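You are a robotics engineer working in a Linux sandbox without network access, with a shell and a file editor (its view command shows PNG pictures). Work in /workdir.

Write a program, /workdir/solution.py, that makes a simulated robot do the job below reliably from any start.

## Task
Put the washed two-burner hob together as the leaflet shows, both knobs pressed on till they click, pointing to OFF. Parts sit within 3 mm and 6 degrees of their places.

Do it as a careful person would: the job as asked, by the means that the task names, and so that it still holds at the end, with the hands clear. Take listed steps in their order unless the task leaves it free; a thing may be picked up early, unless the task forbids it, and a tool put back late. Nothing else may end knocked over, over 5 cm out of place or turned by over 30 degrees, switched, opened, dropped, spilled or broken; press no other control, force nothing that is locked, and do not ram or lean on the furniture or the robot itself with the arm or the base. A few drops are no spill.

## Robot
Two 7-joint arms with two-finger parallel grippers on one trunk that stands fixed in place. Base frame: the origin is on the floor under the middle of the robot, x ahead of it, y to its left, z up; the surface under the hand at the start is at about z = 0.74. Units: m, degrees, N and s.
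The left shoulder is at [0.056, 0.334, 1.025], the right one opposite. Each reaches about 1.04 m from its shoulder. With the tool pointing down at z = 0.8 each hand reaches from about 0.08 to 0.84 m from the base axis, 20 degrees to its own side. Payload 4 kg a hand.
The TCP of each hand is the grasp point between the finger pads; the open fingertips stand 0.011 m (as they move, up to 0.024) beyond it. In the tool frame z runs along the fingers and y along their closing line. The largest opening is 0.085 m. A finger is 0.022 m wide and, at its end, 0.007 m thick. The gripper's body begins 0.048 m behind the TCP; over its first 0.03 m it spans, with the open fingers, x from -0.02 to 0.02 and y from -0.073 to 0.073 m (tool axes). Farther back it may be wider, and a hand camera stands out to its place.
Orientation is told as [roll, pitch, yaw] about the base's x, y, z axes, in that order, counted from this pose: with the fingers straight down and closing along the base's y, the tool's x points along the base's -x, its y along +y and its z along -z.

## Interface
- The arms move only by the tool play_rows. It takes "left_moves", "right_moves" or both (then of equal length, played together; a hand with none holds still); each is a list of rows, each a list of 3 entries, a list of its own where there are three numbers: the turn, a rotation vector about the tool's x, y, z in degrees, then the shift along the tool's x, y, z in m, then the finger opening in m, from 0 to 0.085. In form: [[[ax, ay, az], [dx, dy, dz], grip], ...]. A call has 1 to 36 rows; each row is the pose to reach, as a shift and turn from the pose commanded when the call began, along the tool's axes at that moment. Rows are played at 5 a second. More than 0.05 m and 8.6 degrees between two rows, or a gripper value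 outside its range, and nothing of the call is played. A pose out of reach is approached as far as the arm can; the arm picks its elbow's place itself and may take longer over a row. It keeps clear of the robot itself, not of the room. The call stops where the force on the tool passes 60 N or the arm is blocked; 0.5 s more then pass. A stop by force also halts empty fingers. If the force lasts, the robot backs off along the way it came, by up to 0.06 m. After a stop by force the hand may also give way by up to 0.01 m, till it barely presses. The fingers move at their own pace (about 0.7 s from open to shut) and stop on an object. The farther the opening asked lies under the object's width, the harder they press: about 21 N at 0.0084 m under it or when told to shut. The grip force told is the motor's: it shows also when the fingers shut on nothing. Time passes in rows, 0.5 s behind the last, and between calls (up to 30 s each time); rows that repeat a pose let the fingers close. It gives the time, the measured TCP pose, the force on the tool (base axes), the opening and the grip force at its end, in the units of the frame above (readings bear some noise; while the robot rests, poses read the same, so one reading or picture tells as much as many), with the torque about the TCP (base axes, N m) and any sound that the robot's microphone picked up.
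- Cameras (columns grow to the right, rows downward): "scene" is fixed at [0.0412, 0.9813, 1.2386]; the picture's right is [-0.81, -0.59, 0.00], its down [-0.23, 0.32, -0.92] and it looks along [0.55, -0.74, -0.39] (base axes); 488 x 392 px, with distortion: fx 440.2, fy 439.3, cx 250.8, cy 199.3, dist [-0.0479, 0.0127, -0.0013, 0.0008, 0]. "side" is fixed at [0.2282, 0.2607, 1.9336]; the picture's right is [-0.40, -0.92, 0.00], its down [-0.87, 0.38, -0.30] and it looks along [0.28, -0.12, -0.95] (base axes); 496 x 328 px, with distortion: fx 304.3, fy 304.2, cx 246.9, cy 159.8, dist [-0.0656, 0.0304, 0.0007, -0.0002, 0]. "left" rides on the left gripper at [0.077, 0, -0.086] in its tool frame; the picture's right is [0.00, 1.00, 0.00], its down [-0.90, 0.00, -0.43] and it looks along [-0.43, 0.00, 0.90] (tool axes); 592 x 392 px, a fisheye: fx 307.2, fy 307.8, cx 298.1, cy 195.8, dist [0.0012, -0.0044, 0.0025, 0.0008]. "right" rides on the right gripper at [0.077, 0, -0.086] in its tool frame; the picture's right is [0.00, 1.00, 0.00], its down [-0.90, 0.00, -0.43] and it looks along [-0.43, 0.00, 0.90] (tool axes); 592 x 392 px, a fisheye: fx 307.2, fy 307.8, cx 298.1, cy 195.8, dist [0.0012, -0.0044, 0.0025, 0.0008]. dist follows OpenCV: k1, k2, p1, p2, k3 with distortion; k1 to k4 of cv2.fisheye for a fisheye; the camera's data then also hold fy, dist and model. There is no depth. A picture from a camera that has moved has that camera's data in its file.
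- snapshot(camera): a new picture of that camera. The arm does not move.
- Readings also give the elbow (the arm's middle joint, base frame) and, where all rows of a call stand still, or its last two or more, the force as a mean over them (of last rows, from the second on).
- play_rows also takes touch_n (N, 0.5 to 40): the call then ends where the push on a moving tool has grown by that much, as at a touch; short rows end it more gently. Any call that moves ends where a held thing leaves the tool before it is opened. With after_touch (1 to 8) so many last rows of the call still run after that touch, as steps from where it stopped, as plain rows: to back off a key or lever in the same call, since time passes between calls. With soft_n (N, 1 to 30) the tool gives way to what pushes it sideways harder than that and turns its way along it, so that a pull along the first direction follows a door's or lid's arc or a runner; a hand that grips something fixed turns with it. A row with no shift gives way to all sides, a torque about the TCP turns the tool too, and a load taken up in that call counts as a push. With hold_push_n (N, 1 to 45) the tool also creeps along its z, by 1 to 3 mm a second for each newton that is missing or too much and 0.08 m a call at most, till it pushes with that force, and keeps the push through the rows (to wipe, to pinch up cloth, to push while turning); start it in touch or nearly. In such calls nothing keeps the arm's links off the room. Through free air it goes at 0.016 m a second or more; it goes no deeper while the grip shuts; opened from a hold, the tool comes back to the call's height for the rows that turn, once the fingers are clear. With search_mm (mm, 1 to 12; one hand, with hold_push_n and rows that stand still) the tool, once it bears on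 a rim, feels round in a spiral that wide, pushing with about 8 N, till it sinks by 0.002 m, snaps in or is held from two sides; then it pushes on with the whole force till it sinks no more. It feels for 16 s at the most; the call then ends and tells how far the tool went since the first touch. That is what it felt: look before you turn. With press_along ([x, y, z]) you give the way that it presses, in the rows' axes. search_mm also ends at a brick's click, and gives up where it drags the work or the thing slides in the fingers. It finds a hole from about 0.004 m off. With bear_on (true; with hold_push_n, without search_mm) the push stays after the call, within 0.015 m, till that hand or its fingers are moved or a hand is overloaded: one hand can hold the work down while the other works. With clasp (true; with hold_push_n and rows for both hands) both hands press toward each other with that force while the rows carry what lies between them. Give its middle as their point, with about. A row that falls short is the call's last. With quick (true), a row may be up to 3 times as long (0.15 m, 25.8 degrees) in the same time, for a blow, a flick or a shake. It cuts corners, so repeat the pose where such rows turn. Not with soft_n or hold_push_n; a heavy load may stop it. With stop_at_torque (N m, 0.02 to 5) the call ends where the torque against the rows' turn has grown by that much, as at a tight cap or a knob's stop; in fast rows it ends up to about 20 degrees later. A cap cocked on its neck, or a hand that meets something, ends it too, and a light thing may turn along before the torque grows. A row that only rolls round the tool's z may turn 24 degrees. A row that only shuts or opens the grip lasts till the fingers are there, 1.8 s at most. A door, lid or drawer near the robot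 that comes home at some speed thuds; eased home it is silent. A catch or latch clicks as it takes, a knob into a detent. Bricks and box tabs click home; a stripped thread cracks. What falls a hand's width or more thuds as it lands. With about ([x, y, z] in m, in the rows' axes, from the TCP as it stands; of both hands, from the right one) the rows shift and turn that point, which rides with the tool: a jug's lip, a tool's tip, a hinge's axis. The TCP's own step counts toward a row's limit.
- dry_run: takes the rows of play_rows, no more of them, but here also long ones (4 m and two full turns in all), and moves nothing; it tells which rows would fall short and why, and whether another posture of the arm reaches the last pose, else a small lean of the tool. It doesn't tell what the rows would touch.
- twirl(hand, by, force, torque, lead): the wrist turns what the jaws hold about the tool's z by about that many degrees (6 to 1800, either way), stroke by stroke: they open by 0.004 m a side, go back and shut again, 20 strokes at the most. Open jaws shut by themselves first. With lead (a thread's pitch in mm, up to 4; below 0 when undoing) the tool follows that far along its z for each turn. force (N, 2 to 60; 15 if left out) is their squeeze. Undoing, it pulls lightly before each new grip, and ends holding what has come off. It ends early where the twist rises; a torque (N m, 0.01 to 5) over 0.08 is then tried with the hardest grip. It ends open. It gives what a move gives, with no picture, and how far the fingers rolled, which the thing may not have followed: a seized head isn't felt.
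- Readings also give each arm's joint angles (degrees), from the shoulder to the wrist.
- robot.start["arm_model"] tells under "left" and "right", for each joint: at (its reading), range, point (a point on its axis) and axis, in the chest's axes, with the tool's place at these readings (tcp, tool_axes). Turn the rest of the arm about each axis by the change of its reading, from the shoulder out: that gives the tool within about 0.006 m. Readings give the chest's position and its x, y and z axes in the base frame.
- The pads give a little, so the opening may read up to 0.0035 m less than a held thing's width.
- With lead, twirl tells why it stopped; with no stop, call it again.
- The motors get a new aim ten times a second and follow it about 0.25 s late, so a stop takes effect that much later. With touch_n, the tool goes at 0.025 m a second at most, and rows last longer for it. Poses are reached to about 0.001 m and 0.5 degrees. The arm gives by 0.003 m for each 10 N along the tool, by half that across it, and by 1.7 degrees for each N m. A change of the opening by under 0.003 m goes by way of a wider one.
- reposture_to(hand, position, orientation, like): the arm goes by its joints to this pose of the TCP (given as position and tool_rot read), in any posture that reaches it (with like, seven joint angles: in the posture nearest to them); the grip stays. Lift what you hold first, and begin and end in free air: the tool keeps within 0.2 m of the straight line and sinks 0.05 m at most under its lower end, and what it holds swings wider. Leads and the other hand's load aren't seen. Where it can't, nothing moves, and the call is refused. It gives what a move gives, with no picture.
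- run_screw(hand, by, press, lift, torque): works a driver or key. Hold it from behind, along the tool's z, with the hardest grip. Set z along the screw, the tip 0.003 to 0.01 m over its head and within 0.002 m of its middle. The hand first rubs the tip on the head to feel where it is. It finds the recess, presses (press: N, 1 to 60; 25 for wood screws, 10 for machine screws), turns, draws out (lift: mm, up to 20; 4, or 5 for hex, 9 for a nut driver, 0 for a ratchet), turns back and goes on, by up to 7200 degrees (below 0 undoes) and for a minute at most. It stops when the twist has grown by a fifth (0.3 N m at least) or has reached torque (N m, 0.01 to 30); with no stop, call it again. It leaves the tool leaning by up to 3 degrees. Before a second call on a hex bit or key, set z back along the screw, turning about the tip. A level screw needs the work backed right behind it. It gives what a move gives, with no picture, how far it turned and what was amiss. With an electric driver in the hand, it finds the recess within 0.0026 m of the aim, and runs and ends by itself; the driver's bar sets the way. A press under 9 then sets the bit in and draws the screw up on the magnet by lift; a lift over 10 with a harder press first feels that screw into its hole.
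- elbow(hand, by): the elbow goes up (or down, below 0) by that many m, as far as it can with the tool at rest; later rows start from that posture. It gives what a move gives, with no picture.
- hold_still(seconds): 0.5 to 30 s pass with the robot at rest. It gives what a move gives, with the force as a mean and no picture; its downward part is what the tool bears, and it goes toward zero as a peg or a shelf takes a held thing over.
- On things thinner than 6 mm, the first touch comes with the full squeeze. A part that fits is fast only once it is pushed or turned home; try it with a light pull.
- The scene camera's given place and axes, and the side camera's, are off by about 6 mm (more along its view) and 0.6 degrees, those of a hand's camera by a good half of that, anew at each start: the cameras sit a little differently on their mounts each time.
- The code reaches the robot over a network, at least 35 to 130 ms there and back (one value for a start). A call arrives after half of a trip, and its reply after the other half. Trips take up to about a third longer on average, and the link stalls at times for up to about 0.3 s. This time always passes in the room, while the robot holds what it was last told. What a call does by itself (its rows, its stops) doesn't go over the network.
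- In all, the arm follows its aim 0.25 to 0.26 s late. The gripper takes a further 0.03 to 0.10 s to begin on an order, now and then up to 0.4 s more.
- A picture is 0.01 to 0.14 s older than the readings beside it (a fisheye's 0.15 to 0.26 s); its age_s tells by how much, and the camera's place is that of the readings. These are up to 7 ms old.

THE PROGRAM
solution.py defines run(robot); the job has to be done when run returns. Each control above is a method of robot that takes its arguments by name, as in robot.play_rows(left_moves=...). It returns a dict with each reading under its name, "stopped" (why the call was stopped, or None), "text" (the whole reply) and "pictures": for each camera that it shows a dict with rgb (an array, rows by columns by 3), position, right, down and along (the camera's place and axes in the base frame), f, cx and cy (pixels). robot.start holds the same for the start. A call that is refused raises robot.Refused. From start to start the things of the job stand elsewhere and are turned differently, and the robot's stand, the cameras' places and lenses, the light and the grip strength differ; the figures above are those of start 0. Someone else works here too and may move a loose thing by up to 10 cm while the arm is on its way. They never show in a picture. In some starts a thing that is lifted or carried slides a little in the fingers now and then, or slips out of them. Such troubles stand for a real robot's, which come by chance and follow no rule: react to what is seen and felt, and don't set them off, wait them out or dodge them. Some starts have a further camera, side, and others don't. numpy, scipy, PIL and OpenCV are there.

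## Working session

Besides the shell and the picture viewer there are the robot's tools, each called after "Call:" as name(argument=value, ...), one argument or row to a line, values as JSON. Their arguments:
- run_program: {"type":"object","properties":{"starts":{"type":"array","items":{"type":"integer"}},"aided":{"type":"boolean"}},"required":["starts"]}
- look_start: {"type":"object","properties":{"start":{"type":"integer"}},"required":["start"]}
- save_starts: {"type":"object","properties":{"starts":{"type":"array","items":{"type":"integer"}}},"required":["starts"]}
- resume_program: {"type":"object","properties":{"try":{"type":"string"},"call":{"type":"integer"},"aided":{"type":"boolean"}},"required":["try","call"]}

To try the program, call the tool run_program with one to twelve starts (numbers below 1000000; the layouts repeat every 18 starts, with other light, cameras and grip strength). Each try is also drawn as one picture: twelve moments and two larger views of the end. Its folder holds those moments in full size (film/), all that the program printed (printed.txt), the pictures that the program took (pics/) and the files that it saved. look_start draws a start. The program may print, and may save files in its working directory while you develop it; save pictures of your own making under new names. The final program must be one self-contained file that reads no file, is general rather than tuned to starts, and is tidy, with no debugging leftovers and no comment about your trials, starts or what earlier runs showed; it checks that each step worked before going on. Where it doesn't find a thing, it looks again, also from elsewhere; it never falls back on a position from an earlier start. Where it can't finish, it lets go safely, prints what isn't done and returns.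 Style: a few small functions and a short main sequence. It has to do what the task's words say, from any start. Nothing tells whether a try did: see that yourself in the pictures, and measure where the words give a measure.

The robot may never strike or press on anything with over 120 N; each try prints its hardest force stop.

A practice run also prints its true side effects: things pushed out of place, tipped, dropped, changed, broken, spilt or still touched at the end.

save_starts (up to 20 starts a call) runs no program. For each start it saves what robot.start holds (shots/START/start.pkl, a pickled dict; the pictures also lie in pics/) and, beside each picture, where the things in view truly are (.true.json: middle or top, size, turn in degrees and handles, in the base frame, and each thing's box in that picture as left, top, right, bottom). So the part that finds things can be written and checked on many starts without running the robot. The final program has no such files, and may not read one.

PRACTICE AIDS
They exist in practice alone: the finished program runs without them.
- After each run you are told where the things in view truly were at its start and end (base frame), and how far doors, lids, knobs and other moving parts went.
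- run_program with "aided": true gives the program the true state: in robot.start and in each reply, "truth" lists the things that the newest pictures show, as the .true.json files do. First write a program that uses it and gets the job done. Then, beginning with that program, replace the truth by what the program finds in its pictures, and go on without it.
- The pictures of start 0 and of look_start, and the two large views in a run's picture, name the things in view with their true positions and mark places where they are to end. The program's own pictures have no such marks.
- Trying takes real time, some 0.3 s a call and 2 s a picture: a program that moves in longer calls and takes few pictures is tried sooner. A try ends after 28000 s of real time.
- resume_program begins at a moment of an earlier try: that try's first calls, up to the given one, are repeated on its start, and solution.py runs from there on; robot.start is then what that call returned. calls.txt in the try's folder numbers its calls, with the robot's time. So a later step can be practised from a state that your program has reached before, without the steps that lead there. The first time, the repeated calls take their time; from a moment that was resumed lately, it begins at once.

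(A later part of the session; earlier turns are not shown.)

View /workdir/v/a.png

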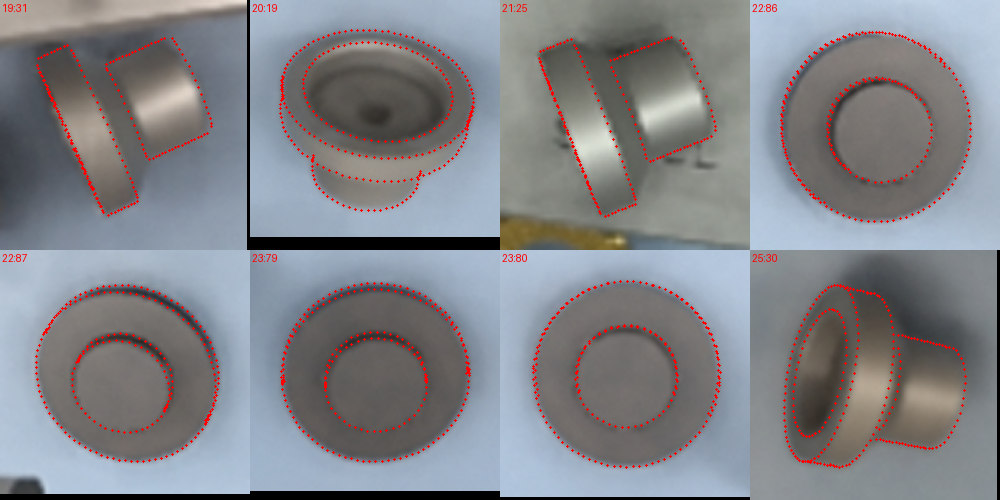

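```bash
cd /workdir && cat build.sh && wc -l src/*.py && cat src/a_motion.py src/b_view.py
```

```text
#!/bin/bash
cd /workdir
if [ "$1" = final ]; then cat src/*.py | grep -v '# DEBUG' > solution.py; else cat src/*.py > solution.py; fi
python -c "import ast;ast.parse(open('solution.py').read())" && wc -l solution.py
  215 src/a_motion.py
  134 src/b_view.py
  217 src/c_parts.py
   74 src/d_hob.py
  112 src/e_plan.py
  340 src/f_job.py
 1092 total
import pickle  # DEBUG
from dataclasses import dataclass
import cv2
import numpy as np
from scipy.ndimage import gaussian_filter1d, map_coordinates, maximum_filter
from scipy.optimize import least_squares
from scipy.spatial.transform import Rotation

UP = np.array([0.0, 0.0, 1.0])
TOOL_DOWN = np.diag([-1.0, 1.0, -1.0])
OPEN = 0.085
CAMERA_IN_TOOL = np.array([0.077, 0.0, -0.086])
TOOL_LENGTH = 0.31
WRIST_REACH = 0.712
CELL = 0.0015
TABLE = 0.74
HOB_HEIGHT = 0.066
WELL = np.array([0.0, 0.135, 0.0])
STEM = np.array([-0.134, 0.05, 0.0])
CLEAR = 0.055
SPANS = (16, 11, 8, 5, 3, 2, 1.5, 1.5)
SEARCH_SPOTS = [(0.0, 0.135), (-0.13, 0.13), (-0.25, 0.15), (-0.15, 0.38), (0.1, 0.38)]

LOG, ERR, TAG, NOW, TRUTH = [], [], [''], [0], [None]; NOTES = open('notes.txt', 'w')  # DEBUG
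def note(*a): print(f'[{NOW[0]:.0f}s #{len(LOG)}]', *[np.array2string(x, precision=3 if 0 < np.abs(x).max() < 1.5 else 1, suppress_small=True) if isinstance(x, np.ndarray) else round(float(x), 3) if isinstance(x, (float, np.floating)) else x for x in a], file=NOTES, flush=True)  # DEBUG


class Trouble(Exception):
    """A step did not go as it should."""


def wrap(degrees):
    return (degrees + 180.0) % 360.0 - 180.0


def heading(v):
    return np.degrees(np.arctan2(v[1], v[0]))


def unit(degrees):
    return np.array([np.cos(np.radians(degrees)), np.sin(np.radians(degrees)), 0.0])


def turn(axis, degrees):
    return Rotation.from_rotvec(np.asarray(axis) * degrees, degrees=True).as_matrix()


def slant(R):
    """The angle between the z axis of R and the vertical."""
    return np.degrees(np.arctan2(np.hypot(R[0, 2], R[1, 2]), R[2, 2]))


def tool_axes(yaw, lean_x=0.0, lean_y=0.0):
    """The tool's axes when it is yawed about the vertical and then leant over about a level axis."""
    return turn([lean_x, lean_y, 0.0], 1.0) @ turn(UP, yaw) @ TOOL_DOWN


def yaw_and_lean(R):
    """The inverse of tool_axes."""
    axis = np.array([R[1, 2], -R[0, 2]])
    lean = axis / max(np.linalg.norm(axis), 1e-9) * slant(-R)
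    return np.array([heading([R[1, 1] - R[0, 0], -R[0, 1] - R[1, 0]]), *lean])


def at_height(p, z):
    return np.array([p[0], p[1], z])


def fingertip(opening):
    """How far the fingertips stand beyond the TCP."""
    return np.interp(opening, [0.015, 0.03, 0.045, 0.06, 0.085], [0.0242, 0.0236, 0.0219, 0.0189, 0.011])


class Arm:
    """One arm. p and R are the measured pose; aim_p and aim_R the pose last commanded."""

    def __init__(self, robot, name):
        self.robot, self.name = robot, name
        self.side = 1 if name == 'left' else -1
        self.shoulder = np.array(robot.start['chest position']) + robot.start['arm_model'][name]['point'][1]
        self.grip = OPEN
        self.mount, self.hob, self.held, self.parked, self.clicked = np.zeros(6), None, None, False, False
        self.read(robot.start)
        self.aim_p, self.aim_R = self.p, self.R

    def read(self, reply):
        self.reply = reply  # DEBUG
        NOW[0] = reply['time_s']  # DEBUG
        if reply.get('heard'): note('HEARD', reply.get('heard'))  # DEBUG
        if reply.get('truth'): TRUTH[0] = reply['truth']  # DEBUG
        self.p = np.array(reply[self.name + '_position'], float)
        self.R = Rotation.from_euler('xyz', reply[self.name + '_tool_rot'], degrees=True).as_matrix() @ TOOL_DOWN
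        self.width = reply[self.name + '_gripper_width']
        self.force = np.array(reply[self.name + '_force'], float)  # DEBUG
        heard = str(reply.get('heard'))
        self.clicked = (self.clicked or 'snap' in heard) and 'pop' not in heard
        return reply

    def bearing(self, p):
        return heading(np.asarray(p)[:2] - self.shoulder[:2])

    def wrist_turn(self, p, R):
        """The tool's yaw counted from the arm's own bearing, in the sense in which the wrist is free."""
        return (self.side * (yaw_and_lean(R)[0] - self.bearing(p)) + 40) % 360 - 40

    def strain(self, p, R):
        """How near a pose is to the arm's limits: 0 when at ease, infinite when out of reach."""
        wrist = p - TOOL_LENGTH * R[:, 2] - self.shoulder
        twist = self.wrist_turn(p, R)
        margins = np.array([(WRIST_REACH - np.linalg.norm(wrist)) / 0.03, (np.hypot(*wrist[:2]) - 0.24) / 0.06,
                            (twist + 15) / 30, (295 - twist) / 30])
        return np.inf if margins.min() < 0 else 3 * np.sum(np.maximum(1 - margins, 0) ** 2)

    def angles(self, p, R):
        return np.array([self.bearing(p) + self.side * self.wrist_turn(p, R), *yaw_and_lean(R)[1:]])

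    def play(self, poses, **options):
        """Play poses given in the base frame, and keep track of the commanded pose."""
        rows = [[Rotation.from_matrix(self.aim_R.T @ R).as_rotvec(degrees=True).tolist(),
                 (self.aim_R.T @ (p - self.aim_p)).tolist(), self.grip] for p, R in poses]
        reply = self.read(self.robot.play_rows(**{self.name + '_moves': rows}, **options))
        if reply['stopped'] and 'touch_n' not in options: note('STOP', reply['stopped'])  # DEBUG
        self.parked = False
        way = poses[-1][0] - self.aim_p
        if reply['stopped']:
            way = way * ((self.p - self.aim_p) @ way) / max(way @ way, 1e-12)
        self.aim_p, self.aim_R = self.aim_p + way, poses[-1][1]
        ERR.append((self.name, reply['time_s'], np.linalg.norm(way), bool(reply['stopped']), self.p, self.p - self.aim_p, Rotation.from_matrix(self.R @ self.aim_R.T).as_rotvec(degrees=True), reply[self.name + '_joint angles']))  # DEBUG
        if not self.is_at(self.aim_p, self.aim_R) or 'hold_push_n' in options or 'measured' in (reply['stopped'] or ''):
            if 'hold_push_n' not in options: note('resync', self.name, (self.p - self.aim_p) * 1000, ERR[-1][6])  # DEBUG
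            self.aim_p, self.aim_R = self.p, self.R
        return reply['stopped']

    def is_at(self, p, R):
        return np.linalg.norm(self.p - p) < 0.008 and Rotation.from_matrix(self.R @ R.T).magnitude() < 0.035

    def holds(self):
        return self.grip == 0 and self.width > 0.002

    def take(self, part):
        """Note how a part lies in the fingers."""
        self.held = Part(part.kind, (part.p - self.p) @ self.R, self.R.T @ part.R, part.share)

    def load(self):
        """The held part where it is now."""
        return Part(self.held.kind, self.p + self.R @ self.held.p, self.R @ self.held.R, self.held.share)

    def carrying(self, p, R):
        """The tool's pose that brings the held part to a pose."""
        axes = R @ self.held.R.T
        return p - axes @ self.held.p, axes

    def glide(self, p, R=None, step=0.04, **options):
        """Go straight to a pose; tell why the arm stopped early, if it did."""
        p, R = np.asarray(p, float), self.aim_R if R is None else R
        for _ in range(12):
            p0, a0, a1 = self.aim_p, self.angles(self.aim_p, self.aim_R), self.angles(p, R)
            count = int(max(np.linalg.norm(p - p0) / step, np.linalg.norm(a1 - a0) / 7.5)) + 1
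            poses = [(p0 + (p - p0) * t, tool_axes(*(a0 + (a1 - a0) * t)))
                     for t in np.arange(1, min(count, 20) + 1) / count]
            stopped = self.play(poses, **options)
            if stopped or count <= 20:
                return stopped
        return 'out of reach'

    def move(self, p, R=None, **options):
        """Go straight to a pose through free air, and make sure of being there."""
        R = self.aim_R if R is None else R
        stopped = self.glide(p, R, **options)
        if stopped or not self.is_at(p, R):
            raise Trouble(f'the {self.name} arm did not get to {np.round(p, 3)}: {stopped or "out of reach"}')

    def travel(self, p, R, height, **options):
        """Go up to a safe height, across, and down to a pose."""
        if self.aim_p[2] < height - 0.004:
            self.move(at_height(self.aim_p, height), **options)
        self.move(at_height(p, max(height, p[2])), R, **options)
        if p[2] < height:
            self.move(p, R, **options)

    def park(self):
        """Go to the arm's own side, out of the other's way, and into its usual posture."""
        self.grip = OPEN
        self.glide(np.array([min(self.aim_p[0], 0.6), self.aim_p[1], max(self.aim_p[2], 1.0)]))
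        self.aim_p, self.aim_R = np.array([0.33, self.side * 0.5, 1.05]), tool_axes(self.side * 90)
        self.read(self.robot.reposture_to(hand=self.name, position=self.aim_p.tolist(),
                                          orientation=[0, 0, self.side * 90], like=[-80, 8, -58, 102, 6, 74, 112]))
        self.parked = True

    def set_grip(self, opening):
        self.grip = float(np.clip(opening, 0, OPEN))
        self.play([(self.aim_p, self.aim_R)])

    def picture(self):
        self.read(self.robot.hold_still(seconds=0.5))
        reply = self.robot.snapshot(camera=self.name)
        if reply.get('truth'): TRUTH[0] = reply['truth']  # DEBUG
        if reply.get('heard'): note('HEARD in snapshot', reply.get('heard'))  # DEBUG
        shot = reply['pictures'][self.name]
        shot.update(tcp=self.p, R=self.R, width=self.width, arm=self.name)
        LOG.append(dict(shot, mount=self.mount, tag=TAG[0], t=self.reply['time_s'], truth=reply.get('truth')))  # DEBUG
        return shot

    def look(self):
        return View(self.picture(), self.mount)

    def viewpoint(self, target, twist, lean, distance):
        """The pose that shows a point above the fingers, with the wrist turned, leaning outward at least by lean."""
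        out = self.bearing(target)
        for lean in range(lean, 50, 5):
            R = turn(unit(out - 90), lean) @ tool_axes(out + self.side * twist)
            p = target - R @ (CAMERA_IN_TOOL + distance * np.array([-0.31, 0.0, 0.95]))
            if self.strain(p, R) < 2:
                break
        return p, R


class View:
    """A hand camera's picture, with the camera's place corrected by the calibrated mount."""

    def __init__(self, shot, mount):
        self.shot = shot
        self.rgb = shot['rgb'].astype(np.float32)
        self.set_mount(mount)
        self.clear = self.clear_of_hand()

    def set_mount(self, mount):
        axes = np.array([self.shot[k] for k in ('right', 'down', 'along')], float).T
        self.eye = np.asarray(self.shot['position'], float) + axes @ mount[:3]
        self.axes = axes @ turn(mount[3:], 1.0)

    def project(self, points):
        x, y, z = np.moveaxis((points - self.eye) @ self.axes, -1, 0)
        r = np.hypot(x, y) + 1e-12
        angle = np.arctan2(r, z)
        scale = angle * np.polyval([*self.shot['dist'][::-1], 1.0], angle ** 2) / r
        return np.stack([self.shot['f'] * x * scale + self.shot['cx'],
                         self.shot['fy'] * y * scale + self.shot['cy']], -1)

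    def clear_of_hand(self):
        """A mask of the pixels that the gripper does not cover."""
        half, tip = self.shot['width'] / 2, fingertip(self.shot['width'])
        links = [[(0.0115, half, half + 0.008, tip), (0.0115, half, half + 0.008, tip - 0.04)],
                 [(0.008, half, half + 0.015, tip - 0.005), (0.008, half, half + 0.015, tip - 0.04)],
                 [(0.014, half, half + 0.018, tip - 0.036), (0.02, half - 0.003, half + 0.035, tip - 0.048),
                  (0.02, 0.008, 0.078, -0.085)],
                 [(0.018, 0.0, 0.03, -0.046), (0.038, 0.0, 0.04, -0.09)]]
        mask = np.ones(self.rgb.shape[:2], np.uint8)
        for link in links:
            for side in (-1, 1):
                corners = np.array([[x, side * y, z] for dx, y0, y1, z in link
                                    for x in (-dx, dx) for y in np.linspace(y0, y1, 4)])
                outline = self.project(self.shot['tcp'] + corners @ self.shot['R'].T)
                cv2.fillConvexPoly(mask, cv2.convexHull(np.round(outline).astype(np.int32)), 0)
        rows, columns = np.indices(mask.shape)
        mask[np.hypot(columns - self.shot['cx'], rows - self.shot['cy']) > 1.05 * self.shot['f']] = 0
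        return cv2.erode(mask, np.ones((7, 7), np.uint8), borderValue=0)

    def sees(self, pixels):
        return map_coordinates(self.clear, [pixels[..., 1], pixels[..., 0]], order=0) > 0

    def colours(self, pixels):
        return np.stack([map_coordinates(self.rgb[..., k], [pixels[..., 1], pixels[..., 0]], order=1, mode='nearest')
                         for k in range(3)], -1)

    def unfold(self, origin, axes, shape):
        """A plane as a map whose rows go along its x axis and columns along its y axis, and where it is seen."""
        grid = origin + np.moveaxis(np.indices(shape), 0, -1) @ axes.T[:2] * CELL
        pixels = self.project(grid).astype(np.float32)
        return cv2.remap(self.rgb, pixels, None, cv2.INTER_LINEAR), cv2.remap(self.clear, pixels, None, cv2.INTER_NEAREST)


def circle(radius, z, facing=0, inward=False, step=0):
    """Edge samples in mm: point, normal, the side they show from (1 near, -1 far, 0 all), brightness step outward."""
    count = int(np.clip(radius * 3, 20, 120))
    out = np.array([unit(a) for a in np.arange(count) * 360 / count])
    return np.hstack([(radius * out + z * UP) / 1000, -out if inward else out, np.tile([facing, step], (count, 1))])


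def band(radius, low, high, inward=False):
    """The outline of a round wall: its lower edge on the near side, its upper edge on the far side."""
    return np.vstack([circle(radius, low, 1, inward), circle(radius, high, -1, inward)])


def spoke(angle, start, end, half_width, z, facing=0, step=0):
    """The two long edges of a bar that points away from the middle."""
    return np.array([[*((r * unit(angle) + half_width * unit(angle + side) + z * UP) / 1000), *unit(angle + side),
                      facing, step] for r in np.linspace(start, end, 12) for side in (-90, 90)])


def placed(edges, centre, R):
    """Edge samples of a shape, carried to a pose."""
    return np.hstack([centre + edges[:, :3] @ R.T, edges[:, 3:6] @ R.T, edges[:, 6:]])


def edge_profiles(view, edges, span, spacing=0.5):
    """For the samples in sight: index, pixel, the picture's normal, and how edge-like it is along that normal."""
    points, normals = edges[:, :3], edges[:, 3:6]
    pixels = view.project(points)
    sight = view.eye - points
    facing = np.sum(normals * sight, 1) / np.linalg.norm(sight, axis=1)
    index = np.flatnonzero((edges[:, 6] * facing >= 0) & view.sees(pixels))
    points, normals, pixels = points[index], normals[index], pixels[index]
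    along = view.project(points + 1e-4 * np.cross(UP, normals)) - pixels
    across = along[:, ::-1] * [1, -1] / np.linalg.norm(along, axis=1, keepdims=True)
    across *= np.sign(np.sum(across * (view.project(points + 1e-4 * normals) - pixels), 1, keepdims=True))
    offsets = np.arange(-span - 2, span + 2 + spacing / 2, spacing)
    probes = pixels[:, None] + offsets[:, None] * across[:, None]
    colours = view.colours(probes)
    slope = gaussian_filter1d(colours, 0.7 / spacing, axis=1, order=1) / spacing
    strength = np.linalg.norm(slope, axis=2) * view.sees(probes)
    strength[slope.sum(2) * edges[index, 7:8] < 0] = 0
    margin = int(2 / spacing)
    return index, pixels, across, offsets[margin:-margin], strength[:, margin:-margin]


def match_edges(view, edges, span):
    """The picture's edge next to each sample: index, pixel and normal, and how many samples were in sight."""
    index, pixels, across, offsets, strength = edge_profiles(view, edges, span)
    peaks = (strength[:, 1:-1] >= strength[:, :-2]) & (strength[:, 1:-1] > strength[:, 2:]) & (strength[:, 1:-1] > 2.0)
    merit = peaks * np.sqrt(strength[:, 1:-1]) * np.exp(-(offsets[1:-1] / span) ** 2)
    rows = np.flatnonzero(merit.max(1, initial=0) > 0)
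    best = merit[rows].argmax(1) + 1
    before, peak, after = (strength[rows, best + k] for k in (-1, 0, 1))
    offset = offsets[best] + 0.25 * (before - after) / (before - 2 * peak + after)
    return index[rows], pixels[rows] + offset[:, None] * across[rows], across[rows], len(index)


def fit(views, model, guess, spread, spans=(5, 3, 2, 1.5)):
    """Fit model(x), which gives edge samples, to the pictures. Gives x and the share of samples that lie on an edge."""
    guess, spread = np.asarray(guess, float), np.asarray(spread, float)
    x = np.zeros(len(guess))

    def misses(x, matches):
        edges = model(guess + x * spread)
        return np.concatenate([np.sum((view.project(edges[index, :3]) - pixels) * across, 1)
                               for view, (index, pixels, across, _) in zip(views, matches)])

    def residuals(x, matches, scale):
        miss = misses(x, matches)
        return np.concatenate([np.sign(miss) * scale * np.sqrt(np.log1p((miss / scale) ** 2)), 0.7 * x])

    for span in spans:
        edges = model(guess + x * spread)
        matches = [match_edges(view, edges, span) for view in views]
        x = least_squares(residuals, x, args=(matches, span / 4), method='lm', max_nfev=12 * (len(x) + 1),
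                          xtol=1e-4, ftol=1e-4).x
    on_edge = np.sum(np.abs(misses(x, matches)) < 0.8)
    return guess + x * spread, on_edge / max(sum(match[3] for match in matches), 0.15 * len(edges))
```

```bash
cd /workdir && cat src/c_parts.py src/d_hob.py
```

```text
@dataclass(eq=False)
class Kind:
    """A kind of part. Lengths in m, heights from the part's foot; rings and spokes are its edge samples when upright."""
    name: str
    family: str
    radius: float
    height: float
    profile: np.ndarray  # radius and height of each corner, for the parts that can tip over
    rings: np.ndarray
    spokes: np.ndarray


def kind(name, radius, height, profile, rings, spokes=()):
    return Kind(name, name.split()[-1], radius / 1000, height / 1000, np.reshape(profile, (-1, 2)) / 1000,
                np.vstack(rings), np.reshape(spokes, (-1, 8)))


def burner_kinds(size, radius, tube, bore):
    """The cup, crown and disc of one burner, from their sizes in mm."""
    return [kind(f'{size} cup', radius, 37, [(tube, 0), (tube, 20), (radius, 27), (radius, 37), (radius - 6.7, 37)],
                 [circle(radius, 37), circle(radius, 27, 1), circle(radius - 6.7, 36.4), circle(5.8, 27.2, step=1)]),
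            kind(f'{size} crown', radius, 17,
                 [(bore, 0), (radius - 7.5, 0), (radius - 7.5, 6), (radius - 0.15, 6), (radius - 0.9, 16.7)],
                 [circle(radius - 0.9, 16.7), circle(radius - 0.15, 6, 1), circle(bore, 16.6, -1, True)]),
            kind(f'{size} disc', radius, 14, [(bore - 0.5, 0), (bore - 0.5, 5.5), (radius, 5.5), (radius, 11.6)],
                 [band(radius, 5.5, 11.6)])]


KINDS = {k.name: k for k in [
    *burner_kinds('big', 30, 18.5, 16.5), *burner_kinds('small', 24, 14.7, 11.55),
    kind('dish', 78, 13, [], [band(77.85, 11, 11.7), circle(62.55, 12.1), circle(62.45, 3.5, 1, True),
                              circle(34.95, 2.5), circle(35, -0.4, 1, True)]),
    kind('rest', 73, 46, [], [band(73, 8.3, 18), band(66, 8.3, 18, True)],
         [spoke(a, 38, 62, 2.45, z, facing) for a in (0, 90, 180, 270) for z, facing in ((38, 1), (45.7, -1))]),
    kind('knob', 17, 22, [(17.7, 0), (14.6, 21.6)],
         [circle(14.3, 21.6, 1, step=-1), circle(14.8, 21.6, -1), circle(17.7, 0, 1)],
         [spoke(0, 2, 13, 1.62, 22.2, step=-1)])]}


@dataclass(eq=False)
class Part:
    """A part as seen: the middle of its foot, its axes, and the share of its edges that were found."""
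    kind: Kind
    p: np.ndarray
    R: np.ndarray
    share: float


def is_tipped(kind, R):
    return len(kind.profile) > 0 and slant(R) > 42


def foot_height(kind, R):
    """How high the middle of a part's foot is over its lowest point."""
    return max((r * np.hypot(*R[:2, 2]) - z * R[2, 2] for r, z in kind.profile), default=0.0)


def outline(kind, R, sight):
    """The edge samples of a part with axes R, for an eye that lies in the direction sight."""
    if not is_tipped(kind, R):
        return np.vstack([kind.rings, kind.spokes])
    (radii, heights), sight = kind.profile.T, sight @ R / np.linalg.norm(sight)
    rings = np.vstack([circle(r, z) for r, z in kind.profile * 1000])
    flanks = [np.array([np.interp(z, heights, radii) * unit(heading(sight) + side) + z * UP
                        for z in np.arange(0.001, heights[-1], 0.001)]) for side in (-90, 90)]
    points = np.vstack([rings[:, :3], *flanks])
    tangents = np.vstack([np.cross(UP, rings[:, 3:6]), *(np.gradient(flank, 0.001, axis=0) for flank in flanks)])
    normals = np.cross(tangents, sight)
    normals -= np.outer(normals @ R[2], R[2])
    sizes = np.linalg.norm(normals, axis=1, keepdims=True)
    x, y, z = np.moveaxis(points[:, None] + np.geomspace(0.002, 0.06, 16)[:, None] * sight, -1, 0)
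    hidden = np.any(np.hypot(x, y) < np.interp(z, heights, radii, 0, 0) - 0.0002, axis=1)
    return np.hstack([points, normals / (sizes + 1e-9), np.zeros((len(points), 2))])[~hidden & (sizes[:, 0] > 0.4)]


def edge_field(view, origin, axes, shape):
    """The edges on a plane, as complex numbers: twice their direction, and a sharpness below 1."""
    colours, seen = view.unfold(origin, axes, shape)
    colours = cv2.GaussianBlur(colours, (0, 0), 0.7)
    slope = (cv2.Sobel(colours, -1, 0, 1) + 1j * cv2.Sobel(colours, -1, 1, 0)) / 8
    energy = np.sum(np.abs(slope) ** 2, 2)
    around = np.maximum(cv2.dilate(energy, np.ones((3, 3), np.uint8)), 2.5 * cv2.blur(energy, (7, 7)))
    return seen * np.sum(slope ** 2, 2) / (around + 16)


def likely_places(view, shapes, centre, axes, reach, count=16):
    """For each shape, the scores and places where its edges match best when it stands on a plane round centre."""
    half = int((reach + max(np.abs(edges[:, :2]).max() for edges in shapes)) / CELL)
    origin, shape = centre - axes @ [half * CELL, half * CELL, 0], (2 * half + 1, 2 * half + 1)
    within = np.abs(np.indices(shape) - half).max(0) * CELL <= reach
    fields = {}
    for edges in shapes:
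        levels, cells = np.round(edges[:, 2] / 0.002), np.round(edges[:, :2] / CELL).astype(int)
        size = np.abs(cells).max()
        score = np.zeros(shape, np.float32)
        for level in set(levels):
            if level not in fields:
                fields[level] = edge_field(view, origin + 0.002 * level * axes[:, 2], axes, shape)
            stencil = np.zeros((2 * size + 1, 2 * size + 1), np.complex64)
            np.add.at(stencil, tuple((cells + size).T), (levels == level) * (edges[:, 3] + 1j * edges[:, 4]) ** 2)
            score += sum(cv2.filter2D(part(fields[level]).copy(), -1, part(stencil).copy()) for part in (np.real, np.imag))
        score *= within / np.sum(np.where(edges[:, 6] == 0, 1.0, 0.5))
        peaks = np.argwhere((score == maximum_filter(score, 5)) & (score > 0.12))
        yield sorted(((score[i, j], origin + axes @ [i * CELL, j * CELL, 0]) for i, j in peaks), key=lambda peak: -peak[0])[:count]


def ring_colours(view, p, R, radius, z, count=72):
    """The colours all round a circle of a part; not a number where the hand hides them."""
    ring = np.array([radius * unit(a) + z * UP for a in np.arange(count) * 360 / count])
    pixels = view.project(p + ring @ R.T)
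    return np.where(view.sees(pixels)[:, None], view.colours(pixels), np.nan)


def looks_like(view, kind, p, R):
    """Whether a pose shows this kind's looks: a crown is brass, a cup has a hole, a disc is plain, a knob is marked."""
    if kind.family in ('dish', 'rest') or is_tipped(kind, R):
        return True
    face = np.array([ring_colours(view, p, R, r * kind.radius, kind.height - 0.001, 36)
                     for r in np.linspace(0.05, 0.85, 9)])
    floor = kind.height - 0.01 * (kind.family == 'cup')
    middle, around = (ring_colours(view, p, R, r, floor).mean(1) for r in (0.002, 0.0095))
    if np.isnan(face).mean() > 0.3 or np.isnan(around).any():
        return False
    red, green, blue = np.moveaxis(face[4:], -1, 0)
    brass = np.nanpercentile((np.minimum(red, green) - blue) / (green + 10), 80) > 0.3
    plain = np.percentile(np.nan_to_num(np.abs(np.diff(np.log(face.mean(2) + 15), 2, axis=0))).max(0), 75) < 0.19
    holed = middle.mean() < 0.65 * np.median(around)
    marked = gaussian_filter1d(around, 1, mode='wrap').max() > 1.2 * (np.percentile(around, 80) + 4)
    return {'crown': brass, 'cup': holed and not brass, 'disc': plain, 'knob': marked and not brass}[kind.family]


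def spoke_turn(view, kind, p, R):
    """How far a knob's mark or a rest's arms are turned from the x axis of R."""
    if kind.family == 'knob':
        tones = sum(ring_colours(view, p, R, r, kind.height, 120).mean(1) for r in (0.006, 0.009, 0.012))
        return 3.0 * np.argmax(gaussian_filter1d(np.nan_to_num(tones), 2, mode='wrap'))
    angles = np.arange(0, 90, 2.0)
    strengths = [np.sum(np.minimum(edge_profiles(view, placed(kind.spokes, p, R @ turn(UP, a)), 0.5)[4].max(1), 25))
                 for a in angles]
    return angles[np.argmax(strengths)]


def measure(views, kind, p, R, spread, spans=(4, 2.5, 1.5)):
    """Fit a part's pose. spread tells how unsure it is: shifts along and turns about the axes of R."""
    def pose(x):
        return p + R @ x[:3], R @ turn(x[3:], 1.0)

    edges = outline(kind, R, views[-1].eye - p)
    x, share = fit(views, lambda x: placed(edges, *pose(x)), np.zeros(6), spread, spans)
    return Part(kind, *pose(x), share)


def gap(a, b):
    """The level distance between two places."""
    return np.linalg.norm(a[:2] - b[:2])


def distinct(parts):
    """Of parts that claim the same spot, the one that was seen best."""
    kept = []
    for part in sorted(parts, key=lambda part: -part.share - 2 * part.kind.radius):
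        if all(gap(part.p, other.p) > 0.8 * min(part.kind.radius + other.kind.radius, 0.06) for other in kept):
            kept.append(part)
    return kept


def is_real(view, part):
    """Whether a fit has met a part of its kind, and not merely some edges."""
    plain = part.kind.family == 'disc' or is_tipped(part.kind, part.R)
    return part.share > (0.7 if plain else 0.55) and looks_like(view, part.kind, part.p, part.R)


def confirm(view, kind, p, R, tilt):
    """The part that a rough pose belongs to, or None. tilt is how unsure its slant is, in degrees."""
    if not looks_like(view, kind, p, R):
        return None
    if len(kind.spokes) and not is_tipped(kind, R):
        R = R @ turn(UP, spoke_turn(view, kind, p, R))
    part = measure([view], kind, p, R, [0.003, 0.003, 0.001 + tilt / 1000, tilt, tilt, 5], (4 + tilt, 4, 2.5, 1.5))
    return part if is_real(view, part) else None


def find_parts(view, kinds, centre, reach, allowed):
    """The parts that stand upright on the level of centre, up to reach away from it along x and y."""
    places = likely_places(view, [kind.rings for kind in kinds], centre, np.eye(3), reach)
    found = [confirm(view, kind, p, np.eye(3), 0.1) for kind, best in zip(kinds, places) for _, p in best if allowed(p)]
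    return distinct(filter(None, found))


def find_askew(view, kind, planes, reach, allowed=lambda p: True):
    """The best sighting of a part that stands on one of the planes (a point and axes each), or None."""
    places = [(score, p, R) for centre, R in planes
              for score, p in next(likely_places(view, [kind.rings], centre, R, reach, 3))
              if allowed(p) and looks_like(view, kind, p, R)]
    places.sort(key=lambda place: -place[0])
    found = [confirm(view, kind, p, R, 4) for _, p, R in places[:8]]
    return max(filter(None, found), key=lambda part: part.share, default=None)


def find_tipped(view, kind, centre, reach, allowed):
    """The best sighting of a part that lies on its head or on its side on the level of centre, or None."""
    sides = {'cup': [69], 'knob': [98]}.get(kind.family, [])
    turns = [turn([1, 0, 0], 180)] + [turn(unit(a), tilt) for tilt in sides for a in range(0, 360, 12)]
    shapes = [placed(outline(kind, R, view.eye - centre), foot_height(kind, R) * UP, R) for R in turns]
    places = [(score, p + foot_height(kind, R) * UP, R)
              for R, best in zip(turns, likely_places(view, shapes, centre, np.eye(3), reach, 4))
              for score, p in best if allowed(p)]
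    places.sort(key=lambda place: -place[0])
    found = [confirm(view, kind, p, R, 3) for _, p, R in places[:10]]
    return max(filter(None, found), key=lambda part: part.share, default=None)


def tilts(step, rings):
    """No tilt, and rings of tilts to all sides."""
    return [turn(unit(60 * k / max(ring, 1)), step * ring) for ring in range(rings + 1) for k in range(max(6 * ring, 1))]


WELL_RIM = circle(65.85, 0, step=1)
SOCKETS = {'big': np.vstack([circle(23.55, -18.15, step=-1), circle(20.05, -18.15, step=1)]),
           'small': np.vstack([circle(19.55, -18.15, step=-1), circle(16.0, -18.15, step=1)])}
WASHER = band(12, 0, 2)


class Hob:
    """The hob's frame: midway between the wells on the top plate, x to the back, y to the left."""

    def __init__(self, p, yaw, big_side=1):
        self.p, self.yaw, self.R, self.big_side = np.asarray(p, float), yaw, turn(UP, yaw), big_side
        self.table = self.p[2] - HOB_HEIGHT

    def point(self, local):
        return self.p + self.R @ local

    def local(self, p):
        return (p - self.p) @ self.R

    def covers(self, p):
        x, y, _ = self.local(p)
        return x > -0.167 and abs(y) < 0.25

    def size(self, side):
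        return 'big' if side == self.big_side else 'small'

    def edges(self, details=True):
        """The edge samples of the bare hob."""
        edges = [placed(WELL_RIM, self.point(WELL * [1, side, 1]), self.R) for side in (1, -1)]
        for side in (1, -1) * details:
            edges.append(placed(SOCKETS[self.size(side)], self.point(WELL * [1, side, 1]), self.R))
            edges.append(placed(WASHER, self.point(STEM * [1, side, 1]), self.R))
        return np.vstack(edges)


def find_hob(views):
    """The hob, told by its two dark wells, or None."""
    wells = []
    for view in views:
        below = at_height(view.eye + 0.1 * view.axes[:, 2], TABLE + HOB_HEIGHT)
        for _, p in next(likely_places(view, [WELL_RIM], below, np.eye(3), 0.3, 6)):
            inner, middle, outer = (ring_colours(view, p, np.eye(3), r, 0).mean(1) for r in (0.04, 0.058, 0.074))
            if np.mean(np.maximum(inner, middle) < 0.7 * outer) > 0.6 and all(gap(p, well) > 0.02 for well in wells):
                wells.append(p)
    fits = [fit(views, lambda x: Hob(x[:3], x[3]).edges(False), [*(a + b) / 2, heading(a - b) - 90],
                [0.005, 0.005, 0.005, 2], (8, 5, 3))
            for a in wells for b in wells if a[1] > b[1] and abs(gap(a, b) - 2 * WELL[1]) < 0.02]
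    if fits:
        x = max(fits, key=lambda result: result[1])[0]
        return Hob(x[:3], x[3])


def calibrate(shots, hob):
    """Fit the camera's mount and the hob's pose together, to pictures of the wells taken from several sides."""
    views = [View(shot, np.zeros(6)) for shot in shots]

    def refine(x, big_side, details, spans):
        def model(x):
            for view in views:
                view.set_mount(x[:6])
            return Hob(x[6:9], x[9], big_side).edges(details)

        return (*fit(views, model, x, [0.004] * 3 + [0.5] * 3 + [0.005] * 3 + [1], spans), big_side)

    rough = refine([*np.zeros(6), *hob.p, hob.yaw], 1, False, (14, 8, 4, 2))[0]
    x, share, big_side = max((refine(rough, side, True, (3, 2, 1.5)) for side in (1, -1)), key=lambda result: result[1])
    return x[:6], Hob(x[6:9], x[9], big_side), share


def on_table(hob, view, centre, reach):
    """The parts that a picture shows upright on the table."""
    return find_parts(view, KINDS.values(), at_height(centre, hob.table), reach, lambda p: not hob.covers(p))
```

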